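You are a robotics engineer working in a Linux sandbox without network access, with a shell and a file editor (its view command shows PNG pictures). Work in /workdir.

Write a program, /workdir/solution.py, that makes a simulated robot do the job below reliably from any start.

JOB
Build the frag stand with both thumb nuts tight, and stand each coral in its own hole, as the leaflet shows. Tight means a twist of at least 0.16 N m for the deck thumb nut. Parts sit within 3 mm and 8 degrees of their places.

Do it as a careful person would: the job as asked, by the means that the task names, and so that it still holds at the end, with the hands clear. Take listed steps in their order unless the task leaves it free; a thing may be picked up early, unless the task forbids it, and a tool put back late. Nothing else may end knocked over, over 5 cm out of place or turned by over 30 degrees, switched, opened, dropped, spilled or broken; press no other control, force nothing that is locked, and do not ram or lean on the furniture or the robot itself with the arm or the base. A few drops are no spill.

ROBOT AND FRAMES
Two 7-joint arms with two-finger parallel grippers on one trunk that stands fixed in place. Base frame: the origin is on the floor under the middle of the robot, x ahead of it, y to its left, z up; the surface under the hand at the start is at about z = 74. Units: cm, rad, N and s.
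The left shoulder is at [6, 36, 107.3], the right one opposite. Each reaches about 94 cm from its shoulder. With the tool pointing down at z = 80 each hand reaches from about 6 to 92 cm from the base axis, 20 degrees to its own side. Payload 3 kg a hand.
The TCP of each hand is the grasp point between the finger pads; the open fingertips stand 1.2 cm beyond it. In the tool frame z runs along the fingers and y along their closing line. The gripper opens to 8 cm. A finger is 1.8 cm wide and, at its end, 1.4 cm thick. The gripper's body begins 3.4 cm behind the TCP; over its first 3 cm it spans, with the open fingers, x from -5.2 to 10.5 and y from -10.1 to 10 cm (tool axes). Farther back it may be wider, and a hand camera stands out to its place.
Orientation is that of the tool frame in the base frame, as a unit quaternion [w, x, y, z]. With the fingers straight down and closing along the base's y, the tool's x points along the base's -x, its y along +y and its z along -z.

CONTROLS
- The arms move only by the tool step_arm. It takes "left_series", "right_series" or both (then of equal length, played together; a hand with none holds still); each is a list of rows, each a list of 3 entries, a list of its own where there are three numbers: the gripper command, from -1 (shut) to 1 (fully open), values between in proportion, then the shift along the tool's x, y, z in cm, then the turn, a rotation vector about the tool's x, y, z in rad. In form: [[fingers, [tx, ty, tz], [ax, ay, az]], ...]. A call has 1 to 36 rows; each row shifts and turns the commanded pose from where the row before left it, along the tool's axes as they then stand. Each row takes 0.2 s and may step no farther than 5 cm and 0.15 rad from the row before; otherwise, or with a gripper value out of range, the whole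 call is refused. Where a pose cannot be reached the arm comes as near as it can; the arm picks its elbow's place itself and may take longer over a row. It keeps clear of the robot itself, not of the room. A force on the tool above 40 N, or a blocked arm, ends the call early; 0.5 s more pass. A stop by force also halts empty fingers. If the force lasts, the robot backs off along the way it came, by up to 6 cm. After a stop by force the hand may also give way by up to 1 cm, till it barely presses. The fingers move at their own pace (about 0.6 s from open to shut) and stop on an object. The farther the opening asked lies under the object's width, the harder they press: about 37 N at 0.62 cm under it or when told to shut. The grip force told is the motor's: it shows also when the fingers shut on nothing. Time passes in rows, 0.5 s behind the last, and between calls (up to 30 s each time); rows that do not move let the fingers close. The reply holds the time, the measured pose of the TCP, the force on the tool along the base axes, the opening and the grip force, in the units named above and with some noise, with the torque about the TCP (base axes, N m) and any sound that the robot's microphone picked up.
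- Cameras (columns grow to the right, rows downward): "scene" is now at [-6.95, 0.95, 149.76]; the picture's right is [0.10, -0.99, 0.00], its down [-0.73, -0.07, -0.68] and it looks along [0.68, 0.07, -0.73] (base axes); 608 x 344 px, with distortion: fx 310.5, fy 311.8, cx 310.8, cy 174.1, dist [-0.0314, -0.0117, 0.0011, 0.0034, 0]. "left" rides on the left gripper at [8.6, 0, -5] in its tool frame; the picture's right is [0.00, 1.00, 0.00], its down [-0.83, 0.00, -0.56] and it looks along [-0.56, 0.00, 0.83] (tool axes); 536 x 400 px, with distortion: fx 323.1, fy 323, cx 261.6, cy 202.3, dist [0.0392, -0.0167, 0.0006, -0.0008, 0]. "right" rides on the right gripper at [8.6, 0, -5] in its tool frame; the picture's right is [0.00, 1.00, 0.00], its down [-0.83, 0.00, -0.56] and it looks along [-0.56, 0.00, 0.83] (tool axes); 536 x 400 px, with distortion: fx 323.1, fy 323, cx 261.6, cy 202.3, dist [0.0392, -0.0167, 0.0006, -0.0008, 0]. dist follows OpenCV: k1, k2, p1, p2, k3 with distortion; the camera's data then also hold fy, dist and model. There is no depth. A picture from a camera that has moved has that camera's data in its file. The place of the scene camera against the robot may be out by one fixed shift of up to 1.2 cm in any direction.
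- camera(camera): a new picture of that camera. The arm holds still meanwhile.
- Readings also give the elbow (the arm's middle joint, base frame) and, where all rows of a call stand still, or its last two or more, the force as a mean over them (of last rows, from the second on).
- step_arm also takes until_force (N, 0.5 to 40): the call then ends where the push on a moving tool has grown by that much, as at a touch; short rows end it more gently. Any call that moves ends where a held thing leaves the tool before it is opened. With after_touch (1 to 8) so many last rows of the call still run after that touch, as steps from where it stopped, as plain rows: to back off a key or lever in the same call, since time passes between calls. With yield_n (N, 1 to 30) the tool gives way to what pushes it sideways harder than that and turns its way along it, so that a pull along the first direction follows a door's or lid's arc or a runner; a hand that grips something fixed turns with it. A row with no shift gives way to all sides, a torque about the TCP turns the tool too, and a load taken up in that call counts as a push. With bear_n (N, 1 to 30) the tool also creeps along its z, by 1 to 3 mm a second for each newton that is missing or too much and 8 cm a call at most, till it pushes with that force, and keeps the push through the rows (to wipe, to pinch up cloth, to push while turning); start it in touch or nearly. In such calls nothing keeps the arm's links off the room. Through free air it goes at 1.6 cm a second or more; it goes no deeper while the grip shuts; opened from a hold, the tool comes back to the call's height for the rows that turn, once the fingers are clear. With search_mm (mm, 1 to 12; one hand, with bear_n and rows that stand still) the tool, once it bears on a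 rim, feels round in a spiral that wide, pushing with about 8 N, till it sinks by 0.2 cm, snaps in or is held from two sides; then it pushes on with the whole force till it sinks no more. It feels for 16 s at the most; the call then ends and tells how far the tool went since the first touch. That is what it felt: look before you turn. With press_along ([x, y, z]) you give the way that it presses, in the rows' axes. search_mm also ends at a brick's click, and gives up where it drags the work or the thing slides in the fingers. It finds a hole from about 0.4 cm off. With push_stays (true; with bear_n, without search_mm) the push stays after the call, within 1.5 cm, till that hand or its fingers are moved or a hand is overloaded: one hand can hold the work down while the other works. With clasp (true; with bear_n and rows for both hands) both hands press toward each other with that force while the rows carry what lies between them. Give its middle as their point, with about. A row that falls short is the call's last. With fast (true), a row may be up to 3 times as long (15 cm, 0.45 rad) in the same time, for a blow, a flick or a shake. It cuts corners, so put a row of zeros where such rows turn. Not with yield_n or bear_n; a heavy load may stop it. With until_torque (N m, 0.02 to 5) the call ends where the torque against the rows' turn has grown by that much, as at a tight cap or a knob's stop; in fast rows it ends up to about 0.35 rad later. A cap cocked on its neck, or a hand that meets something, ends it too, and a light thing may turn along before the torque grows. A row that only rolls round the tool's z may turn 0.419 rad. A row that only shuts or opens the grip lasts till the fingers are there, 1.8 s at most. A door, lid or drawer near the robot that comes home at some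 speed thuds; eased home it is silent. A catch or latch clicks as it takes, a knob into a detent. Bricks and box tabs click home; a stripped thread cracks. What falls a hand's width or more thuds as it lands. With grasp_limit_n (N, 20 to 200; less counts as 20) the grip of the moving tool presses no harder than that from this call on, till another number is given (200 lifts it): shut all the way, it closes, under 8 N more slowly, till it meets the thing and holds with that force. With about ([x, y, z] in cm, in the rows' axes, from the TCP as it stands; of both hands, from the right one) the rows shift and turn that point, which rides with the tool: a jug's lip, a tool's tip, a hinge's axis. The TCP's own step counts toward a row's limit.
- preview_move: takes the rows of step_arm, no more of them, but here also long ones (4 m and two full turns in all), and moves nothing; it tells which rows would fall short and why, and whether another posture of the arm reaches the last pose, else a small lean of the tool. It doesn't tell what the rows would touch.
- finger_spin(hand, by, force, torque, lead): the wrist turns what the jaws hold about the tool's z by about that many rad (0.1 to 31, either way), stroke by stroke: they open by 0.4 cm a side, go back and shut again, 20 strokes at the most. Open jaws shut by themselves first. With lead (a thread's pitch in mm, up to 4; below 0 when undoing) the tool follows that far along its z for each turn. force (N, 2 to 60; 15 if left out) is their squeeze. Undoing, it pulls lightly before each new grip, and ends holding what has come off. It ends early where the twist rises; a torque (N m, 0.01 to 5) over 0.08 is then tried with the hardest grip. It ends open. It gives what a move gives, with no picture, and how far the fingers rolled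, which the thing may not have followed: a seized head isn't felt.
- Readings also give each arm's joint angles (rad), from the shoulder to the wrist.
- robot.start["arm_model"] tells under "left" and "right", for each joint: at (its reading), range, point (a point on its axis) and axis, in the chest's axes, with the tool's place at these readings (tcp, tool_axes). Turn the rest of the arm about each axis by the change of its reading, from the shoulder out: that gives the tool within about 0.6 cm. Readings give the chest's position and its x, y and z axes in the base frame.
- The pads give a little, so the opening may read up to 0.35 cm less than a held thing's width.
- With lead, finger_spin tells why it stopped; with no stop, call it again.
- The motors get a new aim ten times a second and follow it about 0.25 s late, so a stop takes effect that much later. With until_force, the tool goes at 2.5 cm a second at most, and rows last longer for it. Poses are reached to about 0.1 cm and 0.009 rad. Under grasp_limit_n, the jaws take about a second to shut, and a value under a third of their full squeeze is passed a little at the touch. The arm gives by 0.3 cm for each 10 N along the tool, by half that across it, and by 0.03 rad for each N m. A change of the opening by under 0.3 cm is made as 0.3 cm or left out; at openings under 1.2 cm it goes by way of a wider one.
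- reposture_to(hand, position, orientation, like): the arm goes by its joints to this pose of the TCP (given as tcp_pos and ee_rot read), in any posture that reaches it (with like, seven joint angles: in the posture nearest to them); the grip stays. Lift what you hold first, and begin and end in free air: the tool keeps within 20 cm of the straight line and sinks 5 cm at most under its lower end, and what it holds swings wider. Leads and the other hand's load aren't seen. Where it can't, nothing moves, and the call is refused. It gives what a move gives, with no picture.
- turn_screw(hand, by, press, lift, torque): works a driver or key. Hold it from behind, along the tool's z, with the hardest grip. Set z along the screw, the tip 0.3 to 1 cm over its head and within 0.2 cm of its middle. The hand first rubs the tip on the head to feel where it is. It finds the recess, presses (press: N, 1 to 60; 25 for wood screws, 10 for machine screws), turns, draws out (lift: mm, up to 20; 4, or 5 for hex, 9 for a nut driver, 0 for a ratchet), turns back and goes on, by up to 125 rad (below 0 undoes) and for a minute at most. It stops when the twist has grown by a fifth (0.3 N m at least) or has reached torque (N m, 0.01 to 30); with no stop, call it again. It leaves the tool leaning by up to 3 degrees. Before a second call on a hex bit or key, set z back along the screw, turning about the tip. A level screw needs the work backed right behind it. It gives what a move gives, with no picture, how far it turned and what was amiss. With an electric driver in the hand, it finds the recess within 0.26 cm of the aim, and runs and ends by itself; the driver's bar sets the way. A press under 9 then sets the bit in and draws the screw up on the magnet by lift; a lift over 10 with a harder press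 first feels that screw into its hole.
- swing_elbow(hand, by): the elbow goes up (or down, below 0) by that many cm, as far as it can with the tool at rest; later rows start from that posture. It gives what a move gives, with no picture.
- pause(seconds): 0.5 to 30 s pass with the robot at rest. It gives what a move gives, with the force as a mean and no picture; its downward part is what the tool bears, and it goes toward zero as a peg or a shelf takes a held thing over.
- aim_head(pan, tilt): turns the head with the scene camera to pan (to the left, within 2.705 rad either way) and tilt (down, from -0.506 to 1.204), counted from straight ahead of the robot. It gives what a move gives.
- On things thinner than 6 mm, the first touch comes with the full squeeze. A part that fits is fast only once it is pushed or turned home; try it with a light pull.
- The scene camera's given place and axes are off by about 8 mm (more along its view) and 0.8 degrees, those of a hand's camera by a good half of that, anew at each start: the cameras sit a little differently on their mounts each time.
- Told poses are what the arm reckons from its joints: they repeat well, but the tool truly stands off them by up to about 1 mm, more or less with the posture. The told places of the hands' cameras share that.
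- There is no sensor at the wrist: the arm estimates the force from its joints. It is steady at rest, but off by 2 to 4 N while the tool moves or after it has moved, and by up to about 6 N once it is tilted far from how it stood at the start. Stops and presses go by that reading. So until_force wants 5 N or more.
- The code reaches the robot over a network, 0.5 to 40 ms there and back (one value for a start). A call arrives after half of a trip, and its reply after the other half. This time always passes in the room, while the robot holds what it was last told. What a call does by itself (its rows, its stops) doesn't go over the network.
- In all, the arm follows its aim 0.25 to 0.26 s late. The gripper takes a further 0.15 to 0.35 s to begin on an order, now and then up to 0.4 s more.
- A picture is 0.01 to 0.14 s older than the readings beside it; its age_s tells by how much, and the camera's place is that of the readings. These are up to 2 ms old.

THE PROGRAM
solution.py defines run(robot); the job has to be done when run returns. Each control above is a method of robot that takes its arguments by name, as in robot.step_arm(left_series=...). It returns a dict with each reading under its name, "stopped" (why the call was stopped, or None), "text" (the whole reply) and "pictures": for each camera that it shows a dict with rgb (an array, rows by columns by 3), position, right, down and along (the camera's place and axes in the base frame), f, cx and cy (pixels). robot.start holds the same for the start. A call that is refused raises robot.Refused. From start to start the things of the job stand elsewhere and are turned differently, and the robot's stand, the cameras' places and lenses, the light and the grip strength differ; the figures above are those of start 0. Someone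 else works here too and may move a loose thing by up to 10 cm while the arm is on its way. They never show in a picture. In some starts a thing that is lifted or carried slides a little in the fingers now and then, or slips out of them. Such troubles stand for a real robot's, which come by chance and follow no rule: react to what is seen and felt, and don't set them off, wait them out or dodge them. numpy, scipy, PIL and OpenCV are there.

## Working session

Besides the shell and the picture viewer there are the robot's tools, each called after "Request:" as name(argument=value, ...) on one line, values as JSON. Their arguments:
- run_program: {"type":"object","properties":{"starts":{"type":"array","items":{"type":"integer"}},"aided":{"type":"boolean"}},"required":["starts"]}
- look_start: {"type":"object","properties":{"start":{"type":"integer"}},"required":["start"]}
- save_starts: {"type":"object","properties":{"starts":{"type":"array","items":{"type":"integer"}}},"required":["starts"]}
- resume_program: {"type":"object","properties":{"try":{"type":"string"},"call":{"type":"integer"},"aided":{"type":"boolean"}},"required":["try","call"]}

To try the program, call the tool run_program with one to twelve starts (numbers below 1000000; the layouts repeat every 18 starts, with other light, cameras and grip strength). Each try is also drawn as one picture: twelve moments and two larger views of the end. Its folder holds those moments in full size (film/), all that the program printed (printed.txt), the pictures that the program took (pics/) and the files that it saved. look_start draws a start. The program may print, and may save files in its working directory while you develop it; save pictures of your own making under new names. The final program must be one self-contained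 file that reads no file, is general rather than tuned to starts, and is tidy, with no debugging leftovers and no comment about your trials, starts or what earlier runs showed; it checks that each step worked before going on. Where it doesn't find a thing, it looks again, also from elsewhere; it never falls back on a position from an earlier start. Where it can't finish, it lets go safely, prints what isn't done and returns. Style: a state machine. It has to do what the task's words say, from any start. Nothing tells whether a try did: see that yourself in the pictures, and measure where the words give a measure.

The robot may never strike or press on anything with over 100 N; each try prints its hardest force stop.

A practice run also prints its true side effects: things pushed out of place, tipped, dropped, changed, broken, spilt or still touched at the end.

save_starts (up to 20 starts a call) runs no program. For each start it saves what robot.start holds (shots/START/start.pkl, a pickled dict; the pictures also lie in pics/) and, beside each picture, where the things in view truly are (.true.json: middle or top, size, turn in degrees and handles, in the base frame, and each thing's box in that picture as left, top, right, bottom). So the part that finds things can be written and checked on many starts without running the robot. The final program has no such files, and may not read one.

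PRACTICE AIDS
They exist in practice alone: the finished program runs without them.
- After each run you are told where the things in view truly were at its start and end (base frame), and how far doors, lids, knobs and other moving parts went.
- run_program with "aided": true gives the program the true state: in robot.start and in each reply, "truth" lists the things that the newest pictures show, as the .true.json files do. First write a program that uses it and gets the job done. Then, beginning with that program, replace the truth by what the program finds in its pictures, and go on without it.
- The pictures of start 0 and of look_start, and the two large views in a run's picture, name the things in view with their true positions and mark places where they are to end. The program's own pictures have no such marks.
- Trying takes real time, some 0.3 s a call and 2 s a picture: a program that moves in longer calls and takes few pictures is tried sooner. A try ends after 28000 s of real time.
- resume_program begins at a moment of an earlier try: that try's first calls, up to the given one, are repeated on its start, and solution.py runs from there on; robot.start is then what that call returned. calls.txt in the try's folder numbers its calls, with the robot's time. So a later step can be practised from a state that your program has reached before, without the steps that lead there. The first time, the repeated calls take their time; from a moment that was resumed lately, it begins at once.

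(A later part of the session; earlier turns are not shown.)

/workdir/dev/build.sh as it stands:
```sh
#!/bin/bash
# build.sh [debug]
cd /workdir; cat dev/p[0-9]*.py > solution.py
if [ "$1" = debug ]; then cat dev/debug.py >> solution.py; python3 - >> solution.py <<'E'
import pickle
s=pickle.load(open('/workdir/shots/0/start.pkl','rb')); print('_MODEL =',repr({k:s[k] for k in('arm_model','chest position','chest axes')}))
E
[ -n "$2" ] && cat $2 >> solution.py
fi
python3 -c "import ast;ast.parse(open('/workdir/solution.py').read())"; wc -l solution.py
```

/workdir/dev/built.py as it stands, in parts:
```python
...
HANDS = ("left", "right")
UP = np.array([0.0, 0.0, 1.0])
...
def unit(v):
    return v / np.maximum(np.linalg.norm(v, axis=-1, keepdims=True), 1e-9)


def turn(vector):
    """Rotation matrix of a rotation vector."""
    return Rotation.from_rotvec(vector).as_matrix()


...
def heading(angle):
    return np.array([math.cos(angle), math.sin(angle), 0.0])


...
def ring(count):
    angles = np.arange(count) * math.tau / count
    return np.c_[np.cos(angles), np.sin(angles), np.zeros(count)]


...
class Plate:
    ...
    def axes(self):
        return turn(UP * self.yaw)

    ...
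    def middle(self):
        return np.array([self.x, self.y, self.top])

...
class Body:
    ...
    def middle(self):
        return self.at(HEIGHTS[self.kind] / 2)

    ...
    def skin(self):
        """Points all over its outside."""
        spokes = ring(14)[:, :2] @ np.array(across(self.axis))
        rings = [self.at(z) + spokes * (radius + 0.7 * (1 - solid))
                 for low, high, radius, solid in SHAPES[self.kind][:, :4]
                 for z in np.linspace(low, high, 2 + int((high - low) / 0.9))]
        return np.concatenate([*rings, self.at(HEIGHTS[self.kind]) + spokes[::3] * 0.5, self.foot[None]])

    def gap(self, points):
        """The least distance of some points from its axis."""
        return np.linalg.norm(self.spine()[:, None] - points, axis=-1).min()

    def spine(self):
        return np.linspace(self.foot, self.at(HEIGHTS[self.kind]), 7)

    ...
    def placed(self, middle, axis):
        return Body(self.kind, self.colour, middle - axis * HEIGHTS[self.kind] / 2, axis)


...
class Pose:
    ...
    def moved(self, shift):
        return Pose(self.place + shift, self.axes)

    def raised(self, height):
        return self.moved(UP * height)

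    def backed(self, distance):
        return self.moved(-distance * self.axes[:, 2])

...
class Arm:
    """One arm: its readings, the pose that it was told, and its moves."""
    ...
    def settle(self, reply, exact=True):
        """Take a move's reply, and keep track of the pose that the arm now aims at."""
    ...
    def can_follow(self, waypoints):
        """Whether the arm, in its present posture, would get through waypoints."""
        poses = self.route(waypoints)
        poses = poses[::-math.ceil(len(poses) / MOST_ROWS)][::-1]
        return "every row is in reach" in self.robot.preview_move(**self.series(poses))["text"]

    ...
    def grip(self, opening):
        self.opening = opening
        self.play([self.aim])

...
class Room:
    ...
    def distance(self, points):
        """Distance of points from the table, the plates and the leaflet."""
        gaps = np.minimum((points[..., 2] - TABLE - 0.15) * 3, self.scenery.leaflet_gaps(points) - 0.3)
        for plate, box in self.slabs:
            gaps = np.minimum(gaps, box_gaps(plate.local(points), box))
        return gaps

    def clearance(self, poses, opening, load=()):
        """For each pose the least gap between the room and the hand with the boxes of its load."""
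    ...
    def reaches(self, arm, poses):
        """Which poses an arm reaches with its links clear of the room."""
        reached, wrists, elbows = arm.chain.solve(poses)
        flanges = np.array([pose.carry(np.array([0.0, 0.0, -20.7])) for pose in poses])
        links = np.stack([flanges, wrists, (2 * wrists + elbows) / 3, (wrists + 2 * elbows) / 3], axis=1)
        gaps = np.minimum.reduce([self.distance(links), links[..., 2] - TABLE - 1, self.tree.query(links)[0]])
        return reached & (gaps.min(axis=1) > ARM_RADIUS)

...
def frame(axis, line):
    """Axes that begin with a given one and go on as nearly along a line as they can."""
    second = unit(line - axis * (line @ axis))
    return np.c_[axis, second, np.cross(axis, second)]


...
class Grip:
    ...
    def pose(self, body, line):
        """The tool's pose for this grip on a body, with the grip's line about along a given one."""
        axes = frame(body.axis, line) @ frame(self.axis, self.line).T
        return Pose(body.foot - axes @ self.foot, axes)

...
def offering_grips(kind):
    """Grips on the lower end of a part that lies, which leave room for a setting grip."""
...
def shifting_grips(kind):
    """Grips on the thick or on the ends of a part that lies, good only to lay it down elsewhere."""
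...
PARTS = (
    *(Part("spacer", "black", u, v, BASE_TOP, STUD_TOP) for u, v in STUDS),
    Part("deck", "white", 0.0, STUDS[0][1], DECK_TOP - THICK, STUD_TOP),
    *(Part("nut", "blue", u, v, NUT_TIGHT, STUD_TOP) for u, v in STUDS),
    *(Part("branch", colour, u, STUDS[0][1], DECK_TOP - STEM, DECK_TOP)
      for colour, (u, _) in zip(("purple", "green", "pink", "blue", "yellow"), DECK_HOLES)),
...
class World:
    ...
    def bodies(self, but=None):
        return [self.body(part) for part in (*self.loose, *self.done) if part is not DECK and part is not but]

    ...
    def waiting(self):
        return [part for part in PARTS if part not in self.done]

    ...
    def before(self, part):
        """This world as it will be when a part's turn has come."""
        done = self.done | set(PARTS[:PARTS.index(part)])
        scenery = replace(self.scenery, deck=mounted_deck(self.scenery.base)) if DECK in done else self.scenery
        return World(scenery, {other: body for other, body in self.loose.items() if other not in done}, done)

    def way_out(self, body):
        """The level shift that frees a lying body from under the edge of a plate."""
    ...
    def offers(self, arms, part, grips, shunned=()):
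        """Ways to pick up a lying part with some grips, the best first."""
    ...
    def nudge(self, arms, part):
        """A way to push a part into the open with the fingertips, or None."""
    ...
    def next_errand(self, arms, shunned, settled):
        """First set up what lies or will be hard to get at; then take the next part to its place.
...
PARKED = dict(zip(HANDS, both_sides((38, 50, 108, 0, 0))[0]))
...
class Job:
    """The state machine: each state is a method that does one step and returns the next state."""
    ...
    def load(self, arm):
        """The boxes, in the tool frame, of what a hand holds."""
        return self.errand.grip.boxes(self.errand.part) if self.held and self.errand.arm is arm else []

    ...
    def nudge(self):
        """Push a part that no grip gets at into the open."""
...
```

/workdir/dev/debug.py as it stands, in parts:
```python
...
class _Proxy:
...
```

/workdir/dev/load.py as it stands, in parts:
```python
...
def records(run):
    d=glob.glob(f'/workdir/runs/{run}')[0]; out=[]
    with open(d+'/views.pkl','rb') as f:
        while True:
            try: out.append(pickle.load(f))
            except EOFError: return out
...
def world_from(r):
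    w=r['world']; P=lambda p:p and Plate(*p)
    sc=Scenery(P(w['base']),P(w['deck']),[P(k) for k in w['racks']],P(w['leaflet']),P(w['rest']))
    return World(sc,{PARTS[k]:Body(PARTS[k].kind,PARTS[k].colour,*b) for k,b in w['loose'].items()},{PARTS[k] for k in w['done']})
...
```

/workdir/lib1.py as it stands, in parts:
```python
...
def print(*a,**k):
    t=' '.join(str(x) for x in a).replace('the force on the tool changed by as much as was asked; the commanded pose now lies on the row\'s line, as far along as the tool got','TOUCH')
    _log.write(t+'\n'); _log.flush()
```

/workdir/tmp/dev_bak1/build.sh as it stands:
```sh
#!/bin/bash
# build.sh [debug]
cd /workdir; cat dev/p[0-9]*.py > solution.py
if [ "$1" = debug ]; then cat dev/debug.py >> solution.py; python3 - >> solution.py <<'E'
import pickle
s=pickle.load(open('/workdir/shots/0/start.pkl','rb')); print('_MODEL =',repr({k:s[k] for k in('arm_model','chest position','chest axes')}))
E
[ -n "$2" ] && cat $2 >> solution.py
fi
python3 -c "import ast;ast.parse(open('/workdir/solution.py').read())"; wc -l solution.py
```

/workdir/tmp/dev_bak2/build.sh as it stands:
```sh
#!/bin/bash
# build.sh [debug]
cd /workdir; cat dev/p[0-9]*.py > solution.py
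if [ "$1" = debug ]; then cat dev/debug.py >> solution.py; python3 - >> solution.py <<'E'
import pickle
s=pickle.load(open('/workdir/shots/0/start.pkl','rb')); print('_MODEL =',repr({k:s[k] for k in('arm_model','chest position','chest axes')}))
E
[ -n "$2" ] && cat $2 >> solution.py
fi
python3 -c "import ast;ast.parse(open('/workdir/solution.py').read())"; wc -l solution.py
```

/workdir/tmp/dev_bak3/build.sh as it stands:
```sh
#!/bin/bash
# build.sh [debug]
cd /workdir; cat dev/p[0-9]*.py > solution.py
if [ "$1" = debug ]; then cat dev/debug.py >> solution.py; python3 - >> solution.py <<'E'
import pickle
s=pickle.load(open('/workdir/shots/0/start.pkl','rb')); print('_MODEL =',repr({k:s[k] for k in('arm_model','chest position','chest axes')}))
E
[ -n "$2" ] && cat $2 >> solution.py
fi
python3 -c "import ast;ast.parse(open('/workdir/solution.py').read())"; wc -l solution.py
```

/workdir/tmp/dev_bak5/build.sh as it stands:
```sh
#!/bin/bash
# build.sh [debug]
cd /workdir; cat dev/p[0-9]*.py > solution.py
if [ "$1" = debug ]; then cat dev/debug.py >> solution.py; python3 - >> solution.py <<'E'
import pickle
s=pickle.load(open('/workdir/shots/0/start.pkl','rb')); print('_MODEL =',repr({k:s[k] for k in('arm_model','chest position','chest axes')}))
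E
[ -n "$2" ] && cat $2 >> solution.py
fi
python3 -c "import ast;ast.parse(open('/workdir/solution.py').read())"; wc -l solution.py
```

```bash
cd /workdir/tmp && cat > t73.py <<'E'
import sys; sys.path.insert(0,'/workdir/dev')
from load import *
import collections
start=pickle.load(open('/workdir/shots/0/start.pkl','rb'))
rob=types.SimpleNamespace(start=dict(start,stopped=None)); arms=[Arm(rob,h) for h in HANDS]
if __name__=='__main__':
  R=records(sys.argv[1]); W=world_from(R[-1]); p=W.waiting()[0]; b=W.loose[p]; print(b,W.way_out(b))
  for G in (offering_grips(p.kind),shifting_grips(p.kind)):
    O=W.offers(arms,p,G); print(len(G),[(o.arm.hand,o.grip.lean,round(o.cost,1)) for o in O])
    room=W.room(p)
    for g in G:
        closings = ring(36)[:, :2] @ frame(b.axis, UP).T[1:]
        poses=[q for q in (g.pose(b,c) for c in closings) if q.axes[2,2]<-.45]
        if not poses: continue
        gaps=room.clearance(poses,g.width+.9); k=gaps.argmax(); gu=np.min([room.clearance([q.raised(z) for q in poses],g.width+.9) for z in (0,1,2.5,5)],axis=0)
        print(g.lean,len(poses),'gap %.2f'%gaps[k],'up %.2f'%gu.max(),[ (room.reaches(a,poses)&(gu>0)).sum() for a in arms],poses[k].axes[:,2])
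  t0=time.time(); e=W.nudge(arms,p); print(e and (e.pick.pose.place,e.push.place),time.time()-t0)
E
python3 t73.py 034_start133
```

```text
Body(kind='dome', colour='red', foot=array([67.09,  2.85, 76.49]), axis=array([ 0.85, -0.33, -0.41])) [0. 0. 0.]
18 []
110 13 gap -0.49 up -0.49 [np.int64(0), np.int64(0)] [-0.07  0.03 -1.  ]
-110 13 gap -0.49 up -0.49 [np.int64(0), np.int64(0)] [-0.07  0.03 -1.  ]
90 13 gap -1.34 up -1.42 [np.int64(0), np.int64(0)] [-0.48 -0.18 -0.86]
-90 13 gap -1.34 up -1.42 [np.int64(0), np.int64(0)] [-0.48 -0.18 -0.86]
130 15 gap -0.33 up -0.33 [np.int64(0), np.int64(0)] [ 0.18 -0.35 -0.92]
-130 15 gap -0.33 up -0.33 [np.int64(0), np.int64(0)] [ 0.18 -0.35 -0.92]
110 13 gap -0.42 up -0.42 [np.int64(0), np.int64(0)] [-0.16 -0.28 -0.95]
-110 13 gap -0.42 up -0.42 [np.int64(0), np.int64(0)] [-0.16 -0.28 -0.95]
155 15 gap -0.35 up -0.35 [np.int64(0), np.int64(0)] [ 0.61 -0.23 -0.76]
-155 15 gap -2.30 up -2.30 [np.int64(0), np.int64(0)] [ 0.61 -0.23 -0.76]
90 13 gap -1.38 up -1.38 [np.int64(0), np.int64(0)] [-0.51 -0.34 -0.79]
-90 13 gap -1.38 up -1.38 [np.int64(0), np.int64(0)] [-0.51 -0.34 -0.79]
130 15 gap -0.36 up -0.36 [np.int64(0), np.int64(0)] [ 0.21 -0.22 -0.95]
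-130 15 gap -0.20 up -0.20 [np.int64(0), np.int64(0)] [ 0.37  0.14 -0.92]
155 15 gap -0.34 up -0.34 [np.int64(0), np.int64(0)] [ 0.64 -0.17 -0.75]
-155 15 gap -1.77 up -1.77 [np.int64(0), np.int64(0)] [ 0.61 -0.23 -0.76]
52 []
90 13 gap -1.85 up -1.85 [np.int64(0), np.int64(0)] [-0.48 -0.18 -0.86]
-90 13 gap -1.85 up -1.85 [np.int64(0), np.int64(0)] [-0.48 -0.18 -0.86]
70 9 gap -6.37 up -6.37 [np.int64(0), np.int64(0)] [-0.65  0.25 -0.72]
-70 9 gap -1.63 up -1.73 [np.int64(0), np.int64(0)] [-0.7   0.09 -0.71]
110 13 gap -1.00 up -1.36 [np.int64(0), np.int64(0)] [-0.07  0.03 -1.  ]
-110 13 gap -1.00 up -1.36 [np.int64(0), np.int64(0)] [-0.07  0.03 -1.  ]
130 15 gap -0.56 up -0.69 [np.int64(0), np.int64(0)] [ 0.26 -0.1  -0.96]
-130 15 gap -0.56 up -0.69 [np.int64(0), np.int64(0)] [ 0.26 -0.1  -0.96]
90 13 gap -2.37 up -2.39 [np.int64(0), np.int64(0)] [-0.38  0.15 -0.91]
-90 13 gap -2.37 up -2.39 [np.int64(0), np.int64(0)] [-0.38  0.15 -0.91]
70 9 gap -6.98 up -6.98 [np.int64(0), np.int64(0)] [-0.65  0.25 -0.72]
-70 9 gap -1.58 up -1.65 [np.int64(0), np.int64(0)] [-0.7   0.09 -0.71]
110 13 gap -1.32 up -1.65 [np.int64(0), np.int64(0)] [-0.07  0.03 -1.  ]
-110 13 gap -1.32 up -1.65 [np.int64(0), np.int64(0)] [-0.07  0.03 -1.  ]
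130 15 gap -0.68 up -0.72 [np.int64(0), np.int64(0)] [ 0.26 -0.1  -0.96]
-130 15 gap -0.68 up -0.72 [np.int64(0), np.int64(0)] [ 0.26 -0.1  -0.96]
90 13 gap -1.62 up -1.63 [np.int64(0), np.int64(0)] [-0.48 -0.18 -0.86]
-90 13 gap -1.62 up -1.63 [np.int64(0), np.int64(0)] [-0.48 -0.18 -0.86]
70 9 gap -5.75 up -5.75 [np.int64(0), np.int64(0)] [-0.65  0.25 -0.72]
-70 9 gap -1.64 up -1.64 [np.int64(0), np.int64(0)] [-0.74 -0.06 -0.67]
110 13 gap -1.04 up -1.12 [np.int64(0), np.int64(0)] [-0.07  0.03 -1.  ]
-110 13 gap -1.04 up -1.12 [np.int64(0), np.int64(0)] [-0.07  0.03 -1.  ]
130 15 gap -0.50 up -0.75 [np.int64(0), np.int64(0)] [ 0.21 -0.22 -0.95]
-130 15 gap -0.50 up -0.75 [np.int64(0), np.int64(0)] [ 0.21 -0.22 -0.95]
90 13 gap -1.63 up -1.63 [np.int64(0), np.int64(0)] [-0.48 -0.18 -0.86]
-90 13 gap -1.63 up -1.63 [np.int64(0), np.int64(0)] [-0.48 -0.18 -0.86]
70 9 gap -5.29 up -5.29 [np.int64(0), np.int64(0)] [-0.65  0.25 -0.72]
-70 9 gap -1.49 up -1.55 [np.int64(0), np.int64(0)] [-0.74 -0.06 -0.67]
110 13 gap -1.07 up -1.09 [np.int64(0), np.int64(0)] [-0.    0.18 -0.98]
-110 13 gap -1.09 up -1.09 [np.int64(0), np.int64(0)] [-0.16 -0.28 -0.95]
130 15 gap -0.55 up -0.74 [np.int64(0), np.int64(0)] [ 0.21 -0.22 -0.95]
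-130 15 gap -0.55 up -0.74 [np.int64(0), np.int64(0)] [ 0.21 -0.22 -0.95]
90 13 gap -1.64 up -1.64 [np.int64(0), np.int64(0)] [-0.48 -0.18 -0.86]
-90 13 gap -1.64 up -1.64 [np.int64(0), np.int64(0)] [-0.48 -0.18 -0.86]
110 13 gap -1.26 up -1.38 [np.int64(0), np.int64(0)] [-0.    0.18 -0.98]
-110 13 gap -1.36 up -1.38 [np.int64(0), np.int64(0)] [-0.    0.18 -0.98]
130 15 gap -0.66 up -0.66 [np.int64(0), np.int64(0)] [ 0.21 -0.22 -0.95]
-130 15 gap -0.66 up -0.66 [np.int64(0), np.int64(0)] [ 0.21 -0.22 -0.95]
90 13 gap -1.63 up -1.63 [np.int64(0), np.int64(0)] [-0.48 -0.18 -0.86]
-90 13 gap -1.63 up -1.63 [np.int64(0), np.int64(0)] [-0.48 -0.18 -0.86]
70 9 gap -4.68 up -4.68 [np.int64(0), np.int64(0)] [-0.65  0.25 -0.72]
-70 9 gap -1.62 up -1.64 [np.int64(0), np.int64(0)] [-0.7   0.09 -0.71]
None 0.5114023685455322
```

```bash
cd /workdir && sed -n '/c330 /,/c372 /p' runs/034_start129/log.txt | grep -v "^ \[\|world" | cut -c1-420; sed -n '335,345p' runs/034_start129/calls.txt | cut -c1-200
```

```text
 499.0 c330    pic 78 right
 499.0 c330    cpu 18
 499.0 c330 == choose 
 499.0 c330    plan purple branch coral right lean -110 cost 2.9 open 1.44 at [ 52.12 -12.6   76.24] tilt 106 MEET
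 499.0 c330 == approach purple branch coral
 521.0 c332    . step l n6 p[37.96, 49.93, 107.91] f[1.6, 0.0, -1.9] tz0.04 w8.0 q7 -0.389 q3 -0.0   
 525.9 c334    . step r n18 p[56.75, -11.85, 85.75] f[-0.4, 1.7, -0.5] tz0.04 w1.4 q7 0.099 q3 -0.1   
 525.9 c335    pic 79 right
 528.0 c337    . step r n8 p[53.73, -11.95, 85.84] f[0.7, 3.4, -1.8] tz0.01 w1.4 q7 -1.011 q3 0.5   
 528.0 c338    pic 80 right
 530.3 c340    . step r n8 p[51.73, -12.27, 83.81] f[0.6, 2.8, 0.6] tz0.02 w1.4 q7 -0.49 q3 -0.8   
 530.3 c341    pic 81 right
 530.3 c342    sight ok score 0.92 err [-0.06  0.2  -0.06] tilt 103/100 yaw -161.0
 530.3 c342 == take purple branch coral
 533.1 c343    . step r n6 p[51.63, -12.32, 78.72] f[-0.5, 3.2, 0.1] tz-0.01 w1.4 q7 -0.45 q3 -0.7 {'until_force': 10.0}  
 533.1 c344    pic 82 right
 533.1 c345    sight ok score 0.92 err [-0.07  0.21 -0.01] tilt 103/100 yaw -161.0
 534.0 c346    . step r n1 p[51.6, -12.34, 78.12] f[0.5, 2.3, 1.0] tz0.04 w1.4 q7 -0.445 q3 -0.7   
 535.4 c347    . step r n4 p[51.65, -12.33, 76.58] f[-0.6, 2.6, 0.7] tz-0.04 w1.4 q7 -0.438 q3 -0.7 {'until_force': 8.0}  
 536.5 c348    . step r n1 p[51.65, -12.33, 76.57] f[-0.8, 2.5, 0.5] tz-0.04 w0.92 q7 -0.438 q3 -0.7   
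 536.5 c348 == lift purple branch coral
 539.0 c349    . step r n10 p[51.81, -15.98, 76.73] f[0.8, 2.2, 0.2] tz0.01 w0.92 q7 -0.476 q3 -0.7 {'until_force': 10.0}  
 540.5 c350    . step r n5 p[51.81, -15.94, 79.23] f[0.7, 2.6, 0.7] tz-0.14 w0.92 q7 -0.492 q3 -0.8 {'until_force': 12.0}  
 541.4 c351    . step r n2 p[51.78, -15.98, 83.72] f[0.3, 2.4, -0.7] tz0.06 w0.92 q7 -0.524 q3 -0.8   
 541.4 c351 == pass_on purple branch coral
 543.7 c353    . step r n8 p[50.07, -0.07, 92.01] f[-1.4, 1.8, 1.2] tz0.16 w0.92 q7 0.874 q3 0.7   
 547.8 c355    . step l n18 p[50.04, 14.26, 101.15] f[0.7, 3.1, -1.0] tz-0.15 w4.39 q7 0.916 q3 0.3   
 548.9 c356    . step l n3 p[50.01, 8.55, 97.17] f[1.3, 0.9, -0.4] tz-0.15 w4.39 q7 0.85 q3 0.3   
 548.9 c357    pic 83 right
 548.9 c358    pic 84 left
 548.9 c358    load share 0.47 moved [ 0.07 -0.    0.07] [ 0. -0.] toolerr [-0.    0.03  0.08] tilt 55/51
 551.8 c359    . step l n6 p[50.13, 3.98, 93.91] f[1.1, 1.2, -0.1] tz0.03 w4.39 q7 0.791 q3 0.4 {'until_force': 8.0}  
 552.5 c360    . step l n1 p[50.05, 4.08, 93.91] f[2.5, 0.9, -0.3] tz-0.11 w4.39 q7 0.789 q3 0.4   
 553.8 c361    . step l n4 p[50.08, 2.78, 93.1] f[2.5, 1.0, 0.3] tz-0.09 w4.39 q7 0.775 q3 0.4 {'until_force': 8.0}  
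 555.4 c362    . step l n1 p[50.07, 2.78, 93.08] f[1.2, 0.6, -0.4] tz0.05 w2.81 q7 0.768 q3 0.4   
 556.5 c363    . step r n1 p[50.04, -0.02, 91.97] f[0.1, 2.5, 1.8] tz0.19 w2.11 q7 0.874 q3 0.7   
 557.8 c364    . step r n4 p[50.0, -5.7, 95.96] f[-2.0, 3.0, 0.9] tz0.05 w2.11 q7 1.244 q3 1.0   
 557.8 c365    PREVIEW right hand would fall short: row 2, 3, 4, 5, 6, 7, 8, 9, 10, 11, 12, 13, 15, 18 (row 2: joint 5, 6 at its end (1 is at the shoulder); short by 1.0 cm and 0.035 rad; another posture of the arm reaches the last pose)
 559.5 c366    . step r n18 p[48.69, -9.64, 96.95] f[-0.2, 2.5, 0.7] tz0.03 w2.11 q7 1.656 q3 1.1   
 559.5 c366 !! TROUBLE pass_on the right arm did not get there: out of reach score 0.92 share 0.63 hshare 0.47
 559.5 c366 == recover purple branch coral
 561.0 c367    . paus {'seconds': 1.0}  
 561.7 c368    . step l n1 p[50.06, 2.78, 93.07] f[0.5, 0.9, -0.4] tz0.15 w2.81 q7 0.766 q3 0.4 {'until_force': 12.0}  
 562.5 c369    . step r n16 p[48.39, -10.47, 97.1] f[-1.2, 1.9, 1.3] tz0.11 w2.11 q7 1.672 q3 1.1   
 562.5 c369 !! TROUBLE recover the right arm did not get there: out of reach score 0.92 share 0.63 hshare 0.47
 562.5 c369 == recover purple branch coral
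 564.0 c370    . paus {'seconds': 1.0}  
 564.7 c371    . step l n1 p[50.06, 2.79, 93.08] f[1.7, 1.4, -1.3] tz0.01 w2.81 q7 0.766 q3 0.4 {'until_force': 12.0}  
 565.4 c372    . step r n16 p[48.08, -11.22, 97.26] f[-0.9, 2.4, 0.3] tz0.04 w2.11 q7 1.681 q3 1.1   
335 525.9 s camera
336 525.9 s preview_move
337 528.0 s step_arm
338 528.1 s camera
339 528.1 s preview_move
340 530.3 s step_arm
341 530.4 s camera
342 530.6 s preview_move
343 533.1 s step_arm
344 533.1 s camera
345 533.4 s preview_move
```

```bash
cd /workdir && cat > tmp/x2.py <<'E'
def run(robot):
    j = Job(_Proxy(robot)); l, r = j.arms
    print(r.joints, r.chain.low, r.chain.high, robot.start.get('right_elbow'))
    print(l.joints)
    for name, way in (('park', [PARKED['right']]), ('up', [r.aim.raised(8)]), ('back', [r.aim.backed(8)]), ('side', [r.aim.moved([0, -15, 8])])):
        print(name, r.can_follow(way))
    for by in (10, 10, -30):
        rep = robot.swing_elbow(hand='right', by=by); r.settle(rep); print(by, r.joints, rep['right_elbow'], rep['stopped'], rep['text'][-300:])
        for name, way in (('park', [PARKED['right']]), ('up', [r.aim.raised(8)]), ('back', [r.aim.backed(8)]), ('side', [r.aim.moved([0, -15, 8])])):
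            print(name, r.can_follow(way))
    x, y, z, w = Rotation.from_matrix(PARKED['right'].axes).as_quat().tolist()
    rep = robot.reposture_to(hand='right', position=PARKED['right'].place.tolist(), orientation=[w, x, y, z], like=[-.4, -.6, 0, 2.7, 0, 1, -.4]); r.settle(rep); print(r.joints, rep['text'])
E
dev/build.sh debug tmp/x2.py
```

```text
2594 solution.py
```

Request:
resume_program(try="034_start129", call=364, aided=true)

```text
start 129: the program ran to its end; ended at 565 s after 20 calls; force stops 0; side effects: fg purple branch is still touched; picture: runs/035_start129/film.png
truly, at the start (base frame, cm): frag stand base middle [60.3, 2.9, 78.3], turned -88.0 degrees; upper deck middle [49.9, 4.5, 76.2], turned -88.0 degrees; deck spacer middle [79.4, 21.2, 76.0], turned 97.0 degrees; deck spacer middle [44.0, 1.9, 76.0], turned 140.0 degrees; purple branch coral middle [48.9, -21.5, 77.3], turned 136.0 degrees; green branch coral middle [71.3, -6.9, 77.3], turned 33.0 degrees; pink branch coral middle [66.0, 42.0, 77.3], turned -143.0 degrees; blue branch coral middle [78.3, -1.3, 77.3], turned -112.0 degrees; yellow branch coral middle [79.2, -25.7, 77.3], turned 42.0 degrees; red dome coral middle [50.8, 27.3, 76.2], turned 179.0 degrees; green polyp coral middle [79.6, -7.7, 76.1], turned -48.0 degrees; teal dome coral middle [70.8, 5.9, 76.2], turned -67.0 degrees; orange polyp coral middle [43.6, 18.0, 76.1], turned -7.0 degrees; yellow dome coral middle [58.4, -32.9, 76.2], turned -81.0 degrees; purple polyp coral middle [86.7, 36.2, 76.1], turned 21.0 degrees; deck thumb nut middle [51.4, 33.8, 74.8], turned 118.0 degrees
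truly, at the end (base frame, cm): frag stand base middle [60.2, 2.9, 78.3], turned -89.0 degrees; upper deck middle [63.5, 2.9, 81.4], turned -88.0 degrees; deck spacer middle [63.2, 16.4, 79.0], turned 85.0 degrees; deck spacer middle [63.8, -10.5, 79.0], turned 140.0 degrees; purple branch coral middle [50.1, 2.9, 93.2], turned 150.0 degrees; green branch coral middle [71.3, -6.9, 77.3], turned 33.0 degrees; pink branch coral middle [66.0, 42.0, 77.3], turned -143.0 degrees; blue branch coral middle [78.3, -1.3, 77.3], turned -112.0 degrees; yellow branch coral middle [79.2, -25.7, 77.3], turned 42.0 degrees; red dome coral middle [50.8, 27.3, 76.2], turned 179.0 degrees; green polyp coral middle [79.6, -7.7, 76.1], turned -48.0 degrees; teal dome coral middle [70.8, 5.9, 76.2], turned -67.0 degrees; orange polyp coral middle [43.6, 18.0, 76.1], turned -7.0 degrees; yellow dome coral middle [58.4, -32.9, 76.2], turned -81.0 degrees; purple polyp coral middle [86.7, 36.2, 76.1], turned 21.0 degrees; deck thumb nut middle [63.2, 16.5, 82.6], turned 79.0 degrees
[-0.597, 0.822, 0.979, 1.934, -2.58, -0.571, 1.244] [-2.86 -1.73 -2.86  0.1  -2.86 -0.58 -3.65] [2.86 1.73 2.86 3.04 2.86 3.12 2.08] [31.61, -45.11, 125.5]
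[0.105, 0.204, 0.387, 2.344, 1.517, 0.756, 0.768]
park False
up False
back False
side False
10 [-0.595, 0.82, 0.977, 1.934, -2.578, -0.572, 1.243] [31.6, -44.99, 125.51] None t_joint angles: [-0.595, 0.82, 0.977, 1.934, -2.578, -0.572, 1.243]
right_elbow: [31.6, -44.99, 125.51]
right hand out of reach, approached as far as the arm can: row 1
chest position: [-0.01, 0.0, 107.29]
chest axes: [[1.0, 0.0, 0.0], [0.0, 1.0, 0.0], [0.0, 0.0, 1.0]]
head pan, tilt: [0.098, 0.845]
park False
up False
back False
side False
10 [-0.595, 0.82, 0.977, 1.934, -2.578, -0.572, 1.243] [31.6, -44.99, 125.51] None t_joint angles: [-0.595, 0.82, 0.977, 1.934, -2.578, -0.572, 1.243]
right_elbow: [31.6, -44.99, 125.51]
right hand out of reach, approached as far as the arm can: row 1
chest position: [-0.01, 0.0, 107.29]
chest axes: [[1.0, 0.0, 0.0], [0.0, 1.0, 0.0], [0.0, 0.0, 1.0]]
head pan, tilt: [0.098, 0.845]
park False
up False
back False
side False
-30 [-0.648, 0.894, 1.089, 1.911, -2.787, -0.545, 1.429] [31.99, -46.5, 124.08] None _joint angles: [-0.648, 0.894, 1.089, 1.911, -2.787, -0.545, 1.429]
right_elbow: [31.99, -46.5, 124.08]
right hand out of reach, approached as far as the arm can: row 1
chest position: [-0.01, 0.0, 107.29]
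chest axes: [[1.0, 0.0, 0.0], [0.0, 1.0, 0.0], [0.0, 0.0, 1.0]]
head pan, tilt: [0.098, 0.845]
park False
up False
back False
side False
[-0.422, -0.637, 0.007, 2.648, 0.009, 1.131, -0.422] time_s: 565.1
left_tcp_pos: [50.1, 2.77, 93.06]
left_ee_rot: [0.329, 0.626, -0.625, 0.33]
left_force: [2.0, 0.6, 0.1]
left_ft_torque: [0.03, 0.04, -0.06]
left_width: 2.81
left_finger_force: 39.8
left_joint angles: [0.105, 0.204, 0.387, 2.344, 1.517, 0.756, 0.768]
left_elbow: [19.52, 31.51, 136.7]
right_tcp_pos: [38.0, -50.0, 108.04]
right_ee_rot: [0.001, -0.002, 1.0, 0.002]
right_force: [0.4, 1.8, -1.3]
right_ft_torque: [-0.27, -0.13, 0.11]
right_width: 2.11
right_finger_force: 0.2
right_joint angles: [-0.422, -0.637, 0.007, 2.648, 0.009, 1.131, -0.422]
right_elbow: [-5.1, -31.01, 137.61]
chest position: [-0.0, 0.0, 107.29]
chest axes: [[1.0, 0.0, -0.0001], [0.0, 1.0, 0.0], [0.0001, 0.0, 1.0]]
head pan, tilt: [0.098, 0.845]
```

```bash
cd /workdir && sed -n 140,290p dev/p4_parts.py; sed -n '/^class Scenery/,/^def /p' dev/p3_plates.py; cat tmp/t63.py | head -40
```

```text
        parts = [np.zeros((0, 10))]
        for view in views:
            first, second = across(unit(centre - view.place))
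            points = centre + np.outer(a, first) + np.outer(b, second)
            values, seen = (found[0] for found in view.sample(colour_maps(view, colour), points[None], view.clear))
            rays = unit(points - view.place)
            over, hidden = scenery.screens(points, rays)
            sharp = min(1.0, 30.0 / np.linalg.norm(centre - view.place)) ** 2
            weights = values[:, 2:] * (sharp * seen * np.where(hidden, values[:, 0], 1))[:, None]
            weights[:, 1] *= 0.7 * ~over
            parts.append(np.c_[points - centre, rays, values[:, :2], weights][weights[:, 0] > 0.01])
        table = np.concatenate(parts).astype(np.float32).T.copy()
        self.centre, self.pitch = centre, pitch
        self.points, self.rays, self.shown, self.weights = table[:3], table[3:6], table[6:8], table[8:]

    def paint(self, bodies, soft):
        """What the rays would show of each of several placings of one body: colour, then plug."""
        bottom, top, radius, solid, coloured, bare = SHAPES[bodies[0].kind].T[:, :, None, None]
        feet = np.array([body.foot - self.centre for body in bodies], np.float32)
        axes = np.array([body.axis for body in bodies], np.float32)
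        cos = axes @ self.rays
        sin = np.sqrt(np.maximum(1 - cos * cos, 1e-5))
        depth = -feet @ self.rays
        depth += (self.points * self.rays).sum(axis=0)
        up = (axes @ self.points - (axes * feet).sum(axis=1)[:, None] - depth * cos) / sin
        square = (self.points ** 2).sum(axis=0) - 2 * feet @ self.points + (feet ** 2).sum(axis=1)[:, None]
        side = np.sqrt(np.maximum(square - depth * depth - up * up, 1e-5))
        beyond = abs(up - (top + bottom) / 2 * sin) - (top - bottom) / 2 * sin
        flat = radius * np.maximum(abs(cos), 0.03)
        p, q = np.maximum(beyond, 0) / flat, side / radius
        size = np.sqrt(p * p + q * q)
        gap = size * (size - 1) / np.sqrt((p / flat) ** 2 + (q / radius) ** 2)
        gap = np.maximum(np.maximum(gap, side - radius), beyond - flat)
        covers = solid * np.clip(0.5 - gap / (2 * soft), 0, 1)
        tints, images = np.stack([coloured, bare], axis=1), []
        for order in (1, -1):
            image = np.zeros((2, *cos.shape), np.float32)
            for cover, tint in zip(covers[::order], tints[::order]):
                image += cover * (tint - image)
            images.append(image)
        return np.where(cos < 0, *images).swapaxes(0, 1)

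    def scores(self, bodies, soft=0.15):
        """Agreement, from 0 to 1, of each placing with the pictures."""
        painted = self.paint(bodies, soft)
        return (2 * (self.weights * painted * self.shown).sum(axis=(1, 2))
                / ((self.weights * (painted ** 2 + self.shown ** 2)).sum(axis=(1, 2)) + 0.3 / self.pitch ** 2))

    def fit(self, body, freedoms, softs):
        """The placing that suits the pictures best; each freedom is a likely shift and turn."""
        values, nudges = np.zeros(len(freedoms)), np.diag(0.04 / np.linalg.norm(freedoms * [1, 1, 1, 2, 2, 2], axis=1))
        root = np.sqrt(self.weights).ravel() * self.pitch / 0.06
        for soft in softs:
            painted = self.paint([body.shifted((values + nudge) @ freedoms) for nudge in (0 * values, *nudges)], soft)
            painted = painted.reshape(len(painted), -1)
            slopes = (painted[1:] - painted[0]) / nudges.diagonal()[:, None] * root
            misses = (self.shown.ravel() - painted[0]) * root
            values = values + np.linalg.solve(slopes @ slopes.T + np.eye(len(values)), slopes @ misses - values)
        return body.shifted(values @ freedoms)


def freedoms_of(body):
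    """How a body may be off: one that stands on either end only slides, another may also tumble."""
    if body.plumb:
        return np.eye(6)[:2] * 2.0
    return np.r_[np.eye(6)[:3] * [[2.0], [2.0], [1.0]], np.c_[np.zeros((2, 3)), across(body.axis)]]


def refine(views, body, scenery):
    """Fit a body closely; gives it with a score from 0 to 1."""
    reach = min(3.9, 1.7 + HEIGHTS[body.kind] / 2)
    sight, freedoms = Sight(views, body.colour, body.middle, scenery, reach / 24, reach), freedoms_of(body)
    body, share = fit_outline(views, sight.fit(body, freedoms, (0.3, 0.2, 0.12, 0.12)), outline_among(scenery), 0.08 * freedoms)
    return body, sight.scores([body])[0] * (min(1.0, 0.5 + share / 1.2) if body.kind == "nut" else 1.0)


def locate(views, kind, colour, spot, scenery):
    """How a part of this kind stands or lies with its colour at a spot, and the score of that."""
    views, level = nearest_views(views, spot, 6), scenery.level_at(spot)
    rough = Sight(views, colour, spot, scenery, *((0.25, 3.0) if kind == "nut" else (0.33, 4.6)))
    standing = Body(kind, colour, np.array([spot[0], spot[1], level]), UP)
    bodies = [rough.fit(standing, freedoms_of(standing), (0.7, 0.5, 0.3, 0.3))]
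    if kind in CORALS:
        bodies += [replace(standing, foot=hole - UP * STEM) for hole in scenery.holes()
                   if np.linalg.norm(hole - standing.foot) < 1.5]
    if kind == "nut":
        bodies.append(standing.placed(bodies[0].middle, -UP))
    if kind not in CORALS or rough.scores(bodies, 0.25).max() < 0.8:
        head, radius = (1.2, 1.5) if kind in CORALS else (0.0, 1.15)
        axes = [turn(heading(angle) * tilt) @ UP for tilt, count in ((1.6, 12), (2.5, 4 * (kind in CORALS)))
                for angle in np.linspace(0, math.tau, count, endpoint=False)]
        lying = [standing.placed(standing.foot + UP * radius - head * axis * [1, 1, 0], axis) for axis in axes]
        lying = [lying[k] for k in np.argsort(-rough.scores(lying, 0.5))[:3]]
        lying = [rough.fit(body, freedoms_of(body), (0.7, 0.6, 0.5, 0.4, 0.3, 0.3)) for body in lying]
        lying = [body for body in lying if body.tilt > 0.3 and -1.7 < body.skin()[:, 2].min() - level < 1.0]
        lying = sorted(lying, key=lambda body: -rough.scores([body], 0.25)[0])[:2 if kind == "nut" else 1]
        bodies += [body for body in lying if rough.scores([body], 0.25)[0] > rough.scores(bodies, 0.25).max() - 0.02]
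    return max((refine(views, body, scenery) for body in bodies), key=lambda fit: fit[1] + 0.03 * fit[0].plumb)


def colour_spots(views, colour, scenery):
    """The places where most pictures show a patch of a colour, the clearest first."""
    leaflet = scenery.solids()[len(scenery.slabs()):]
    maps = [colour_maps(view, colour)[..., 0] * (view.clear & ~view.cover(leaflet, 1)) for view in views]
    levels = (75.2, 76.8, 78.5, 80.5, 83.0)
    votes = np.array([top_down(views, maps, z) for z in levels])
    votes = ndimage.gaussian_filter(votes, (0, 1.3, 1.3)) - ndimage.gaussian_filter(votes, (0, 6, 6))
    votes *= scenery.open_ground(GRID)
    peaks = np.argwhere((votes == ndimage.maximum_filter(votes, (9, 11, 11))) & (votes > 0.05))
    return [GRID[i, j] + UP * levels[k] for k, i, j in sorted(peaks, key=lambda peak: -votes[tuple(peak)])]


def find_bodies(views, colour, kinds, scenery, others):
    """The bodies that can be found of some kinds of one colour; `others` are known already."""
    def apart(points, bodies):
        return all(body.gap(points) > 1.3 for body in bodies)

    for view in views:
        view.mask([body.skin() for body in others if body.colour == colour])
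    fits, best, total = {kind: [None] for kind in kinds}, [None] * len(kinds), 0.0
    spots = [spot for spot in colour_spots(views, colour, scenery) if apart(spot, others)]
    for spot in spots[:len(kinds) + 6]:
        for kind in fits:
            body, score = locate(views, kind, colour, spot, scenery)
            if apart(body.spine()[1:-1], others):
                fits[kind].append((body, score))
        for choice in itertools.product(*(fits[kind] for kind in kinds)):
            chosen = [fit for fit in choice if fit]
            worth = sum(score - 0.5 - 0.12 * (body.tilt > 0) for body, score in chosen)
            if worth > total and all(apart(a.spine(), [b]) for (a, _), (b, _) in itertools.combinations(chosen, 2)):
                best, total = choice, worth
        if total > 0.35 * len(kinds):
            break
    found, missing = [fit[0] for fit in best if fit], [kind for kind, fit in zip(kinds, best) if not fit]
    return found + (find_bodies(views, colour, missing, scenery, others + found) if found and missing else [])


def sight_held(views, body, tcp, tool):
    """How a held part sits now: as it was or sunk a little, else slid and turned between the fingers."""
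    def freedoms(shifts, sinking, turns):
        shifts = np.r_[tool.T * np.c_[shifts], [sinking * (UP - tool[:, 1] * tool[2, 1])]]
        spins = tool.T[:2] * np.c_[turns]
        return np.r_[np.c_[shifts, np.zeros((4, 3))], np.c_[np.cross(spins, body.middle - tcp), spins]]

    lever = 0.3 if body.kind == "deck" else 1.0
    sunk, share = fit_outline(views, body, body_outline, freedoms([0.08, 0.08, 0.05], 0.3, [0.01, 0.02 * lever]))
    slid, better = fit_outline(views, body, body_outline, freedoms([0.35, 0.08, 0.2], 0.5, [0.04, 0.2 * lever]))
    return (slid, better) if share < min(0.42, better - 0.1) else (sunk, share)


class Scenery:
    """The large things on the table."""
    base: Plate
    deck: Plate
    racks: list
    leaflet: Plate = None
    rest: Plate = None

    @property
    def mounted(self):
        return self.deck is not None and self.deck.top == DECK_TOP

    def slabs(self):
        """Each plate with its half sizes and the height of its underside, legs included."""
        slabs = [(self.base, BASE_HALF, TABLE), *((rack, RACK_HALF, TABLE) for rack in self.racks)]
        if self.deck:
            slabs.append((self.deck, DECK_HALF, self.deck.top - THICK))
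        if self.rest:
            slabs.append((self.rest, REST_HALF, TABLE))
        return slabs

    def holes(self):
        """The mouths of all holes that take a coral."""
        plates = [(self.base, BASE_HOLES), *((rack, RACK_HOLES) for rack in self.racks)]
        return [plate.at(u, v) for plate, holes in plates + [(self.deck, DECK_HOLES)] * self.mounted for u, v in holes]

    def solids(self):
        solids = [plate.box(half, under, plate.top) for plate, half, under in self.slabs()]
        if self.leaflet:
            section = ((0.0, TABLE), (LEAFLET_DEPTH, LEAFLET_TOP), (20.0, TABLE))
            solids.append(self.leaflet.points([(u, v, z) for u in (-LEAFLET_HALF, LEAFLET_HALF) for v, z in section]))
        return solids

    def level_at(self, point):
        """Height of the surface on which a thing seen at a point rests."""
        return max([TABLE] + [plate.top for plate, half, _ in self.slabs()
                              if point[2] > plate.top and (abs(plate.local(point)[:2]) < half).all()])

    def open_ground(self, points):
        """Which points are over the table, and neither on the leaflet nor behind it."""
        ground = (points[..., 0] > 34) & (points[..., 0] < 98) & (abs(points[..., 1]) < 68)
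        if not self.leaflet:
            return ground
        local = self.leaflet.local(points)
        return ground & ((local[..., 1] < 0.5) | (abs(local[..., 0]) > LEAFLET_HALF))

    def leaflet_gaps(self, points):
        if not self.leaflet:
            return np.full(points.shape[:-1], np.inf)
        u, v, z = np.moveaxis(self.leaflet.local(points), -1, 0)
        front = ((z - TABLE) * LEAFLET_DEPTH - v * (LEAFLET_TOP - TABLE)) / math.hypot(LEAFLET_DEPTH, LEAFLET_TOP - TABLE)
        return solid_gaps([np.maximum.reduce([front, z - LEAFLET_TOP, v - 20.0]), abs(u) - LEAFLET_HALF])

    def gaps(self, points):
        """Distance of points from the table, the leaflet and the plates without their legs."""
        plates = [box_gaps(plate.local(points), [((-half[0], -half[1], plate.top - 0.6), (*half, plate.top))])
                  for plate, half, _ in self.slabs()]
        return np.minimum.reduce([points[..., 2] - TABLE, self.leaflet_gaps(points), *plates])

    def hides(self, points, eye):
        """Which points lie under or behind a plate, as seen from a place."""
        hidden = np.zeros(points.shape[:-1], bool)
        for plate, half, _ in self.slabs():
            (u, v, z), (eye_u, eye_v, eye_z) = np.moveaxis(plate.local(points), -1, 0), plate.local(eye)
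            for level in (plate.top, plate.top - 0.6):
                t = (level - z) / (eye_z - z)
                hidden |= (z < level - 0.1) & (abs(u + t * (eye_u - u)) < half[0] + 0.1) & (abs(v + t * (eye_v - v)) < half[1] + 0.1)
        return hidden

    def screens(self, points, rays):
        """Which rays end on a large thing, and which do so before they reach their points."""
        def on_level(z):
            return points + rays * ((z - points[:, 2:]) / np.minimum(rays[:, 2:], -1e-3))

        over, hidden = ~self.open_ground(on_level(TABLE) + [0.8, 0.0, 0.0]), np.zeros(len(points), bool)
        for plate, half, _ in self.slabs():
            for z in (plate.top, plate.top - 0.8, plate.top - 1.6):
                inside = (abs(plate.local(on_level(z))[:, :2]) < np.add(half, 0.25)).all(axis=1)
                over |= inside
                hidden |= inside & (points[:, 2] < z)
        return over, hidden


def find_scenery(views, known=None):
from t59 import *
import collections
start=pickle.load(open('/workdir/shots/0/start.pkl','rb'))
rob=types.SimpleNamespace(start=dict(start,stopped=None)); arms=[Arm(rob,h) for h in HANDS]
for name in sys.argv[1:]:
    sc,loose,done=pickle.load(open(f'sc/W{name}.pkl','rb')); W=World(sc,{PARTS[k]:b for k,b in loose.items()},{PARTS[k] for k in done}); t0=time.time()
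    e=W.next_errand(arms,collections.defaultdict(list),{p for p,b in W.loose.items() if b.tilt==0})
    print(name,e and (str(e.part),e.arm.hand,e.grip.lean,e.grip.axis,e.grip.foot,'cost %.1f'%e.cost,e.pick.opening,'tilt %.1f'%e.body.tilt,'MEET' if e.meeting else 'SHIFT' if not e.seat else e.seat.final,len(W.vantages(e))),'%.0fs'%(time.time()-t0),flush=True)
    if e and not e.seat and not e.meeting:
        e.arm.pose=e.pick.pose; e.arm.width=e.grip.width; t0=time.time(); W.loose.pop(e.part); P=W.open_pose(e.arm,e.part,e.grip); print('   shed at',P and P.place,time.time()-t0)
```

```bash
cd /workdir/tmp && ls world*.pkl | wc -l; head -c 600 plan_all.py; cat > mc.py <<'E'
from t73 import *
import os
def worlds():
    if os.path.exists('/workdir/tmp/mcworlds.pkl'): return pickle.load(open('/workdir/tmp/mcworlds.pkl','rb'))
    out={}
    for d in sorted(glob.glob('/workdir/runs/0[23]*/views.pkl'))[::-1]:
        run=d.split('/')[-2]; L=int(run.split('start')[1])%18
        if L in out: continue
        with open(d,'rb') as f:
            try:
                while True:
                    r=pickle.load(f)
                    if r['state']=='approach': break
            except EOFError: continue
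        if len(r['world']['loose'])==15 and 'rest' in r['world']: out[L]=dict(world=r['world'])
    pickle.dump(out,open('/workdir/tmp/mcworlds.pkl','wb')); return out
WS=worlds()
def free(W,p,b):
    s=b.skin(); s=b.middle+(s-b.middle)*.97; s[:,2]=np.maximum(s[:,2],74.3)
    if W.scenery.gaps(s).min()<0: return False
    return all(np.linalg.norm(o.middle-b.middle)>9 or spatial.distance.cdist(o.skin(),s).min()>.4 and o.gap(b.spine())>1.5 for o in W.bodies(p))
def slide(W,p,b,d):
    n=int(np.linalg.norm(d)/.2)+1
    for _ in range(n):
        c=b.placed(b.middle+d/n,b.axis)
        if not free(W,p,c): break
        b=c
    return b
def case(seed):
    rng=np.random.default_rng(seed)
    while True:
        L=rng.choice(sorted(WS)); W=world_from(WS[L]); p=PARTS[rng.choice([0,1]+list(range(5,16)))]
        W=W.before(p); W.loose={k:b for k,b in W.loose.items() if b.tilt==0 or k is p}; b=W.loose[p]
        tilt,z={'spacer':(90,75.08),'branch':(rng.uniform(99,110),75.35),'dome':(109,75.5),'polyp':(rng.uniform(92,98),75.45)}[p.kind]
        b=b.placed(np.array([*(b.middle[:2]+rng.normal(0,1,2)),z]),turn(heading(rng.uniform(0,7))*math.radians(tilt))@UP)
        if not free(W,p,b): continue
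        b=slide(W,p,b,heading(rng.uniform(0,math.tau))*rng.uniform(0,9)); W.loose[p]=b
        return L,W,p
def solve(seed,verbose=False):
    L,W,p=case(seed); steps=[]; t0=time.time(); m0=W.loose[p].middle
    for _ in range(6):
        e=W.next_errand(arms,collections.defaultdict(list),set(W.loose))
        if not e: steps.append('STUCK'); break
        if e.push:
            steps.append('push'+('' if e.part is p else '*')); b=W.loose[e.part]; d=e.push.place-e.pick.pose.place
            W.loose[e.part]=slide(W,e.part,b,unit(d)*(np.linalg.norm(d)-1.8))
        elif e.part is not p: steps.append('other'); del W.loose[e.part]
        else: steps.append(('meet' if e.meeting else 'shift')+' %.1f'%e.cost); break
    else: steps.append('LOOP')
    return seed,L,str(p),m0.round(1).tolist(),steps,round(time.time()-t0)
if __name__=='__main__':
    seeds=range(*map(int,sys.argv[1].split(':'))) if ':' in sys.argv[1] else map(int,sys.argv[1:])
    for s in seeds: print(*solve(s),flush=True)
E
export OMP_NUM_THREADS=1 OPENBLAS_NUM_THREADS=1; python3 -c "
from mc import *
print(sorted(WS))"; (timeout 550 python3 mc.py 0:150 > o1 &  timeout 550 python3 mc.py 150:300 > o2; wait); cat o1 o2 | wc -l; cat o1 o2 | grep -v "\['meet [0-2]"
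```

```text
17
import sys,json,collections; sys.path.insert(0,'/workdir/dev')
from load import *
class R: pass
def world_of(s):
    import os; c=f'/workdir/tmp/world{s}.pkl'
    if not os.path.exists(c):
        views,truth,sc=scene_of(s); found={}
        for colour,kinds in KINDS.items():
            known=[b for L in found.values() for b in L] if colour=='black' else ()
            found[colour]=[f[0] for f in find_bodies(views,colour,kinds,sc,known)]
        if s in (51,53): found['black']=[Body('spacer','black',np.array([*t['centre'][:2],74.]),UP) for t in truth['deck spacer']]
        pickle.dump((sc,f[0, 1, 2, 3, 4, 5, 6, 7, 8, 9, 10, 11, 12, 13, 14, 15, 16, 17]
103
5 12 orange polyp coral [76.1, 25.7, 75.4] ['shift 0.7'] 3
7 17 green polyp coral [59.3, -35.3, 75.4] ['shift 7.1'] 0
8 12 pink branch coral [72.6, 2.8, 75.4] ['STUCK'] 16
11 2 black spacer [58.3, -22.9, 75.1] ['shift 0.4'] 5
13 16 yellow dome coral [66.7, 7.7, 75.5] ['push', 'STUCK'] 12
14 2 orange polyp coral [63.3, 27.5, 75.4] ['shift 0.2'] 2
16 9 red dome coral [51.3, 39.0, 75.5] ['STUCK'] 12
20 16 green branch coral [41.6, -10.6, 75.4] ['shift 0.3'] 2
26 15 yellow branch coral [55.3, -29.6, 75.4] ['shift 1.4'] 2
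31 9 yellow dome coral [92.7, -13.9, 75.5] ['STUCK'] 4
33 15 blue branch coral [73.6, -26.1, 75.4] ['STUCK'] 13
34 1 black spacer [77.0, -1.3, 75.1] ['push', 'push', 'push', 'push', 'push', 'push', 'LOOP'] 151
38 4 yellow branch coral [83.2, -14.2, 75.4] ['STUCK'] 16
51 6 purple polyp coral [76.9, 7.4, 75.4] ['STUCK'] 5
52 17 green polyp coral [52.6, -34.7, 75.4] ['shift 6.6'] 0
57 1 green polyp coral [65.9, -20.3, 75.4] ['STUCK'] 20
60 3 pink branch coral [66.8, 40.4, 75.4] ['push', 'push', 'push', 'push', 'push', 'push', 'LOOP'] 80
61 7 pink branch coral [60.4, 2.9, 75.4] ['STUCK'] 22
68 8 yellow branch coral [55.2, -20.7, 75.4] ['STUCK'] 16
73 14 yellow branch coral [79.6, -5.7, 75.4] ['STUCK'] 12
75 11 purple branch coral [47.4, -40.2, 75.4] ['push', 'shift 4.0'] 16
80 16 teal dome coral [60.4, 18.7, 75.5] ['shift 1.7'] 4
85 12 black spacer [77.6, 21.0, 75.1] ['shift 1.1'] 3
86 17 green polyp coral [54.7, -36.2, 75.4] ['shift 6.9'] 0
87 11 red dome coral [70.5, 4.2, 75.5] ['STUCK'] 15
90 11 pink branch coral [74.0, -14.8, 75.4] ['shift 2.6'] 2
92 8 red dome coral [65.8, 14.5, 75.5] ['STUCK'] 17
93 17 purple polyp coral [78.5, 12.0, 75.4] ['push', 'push', 'STUCK'] 10
98 7 green branch coral [50.7, -52.5, 75.4] ['meet 3.2'] 2
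100 13 orange polyp coral [83.9, 30.1, 75.4] ['STUCK'] 5
102 7 purple branch coral [50.7, -43.8, 75.4] ['STUCK'] 13Traceback (most recent call last):
  File "/workdir/tmp/mc.py", line 1, in <module>
    from t73 import *
  File "/workdir/tmp/t73.py", line 5, in <module>
    rob=types.SimpleNamespace(start=dict(start,stopped=None)); arms=[Arm(rob,h) for h in HANDS]
                                                                                         ^^^^^
NameError: name 'HANDS' is not defined. Did you mean: 'KINDS'?
```

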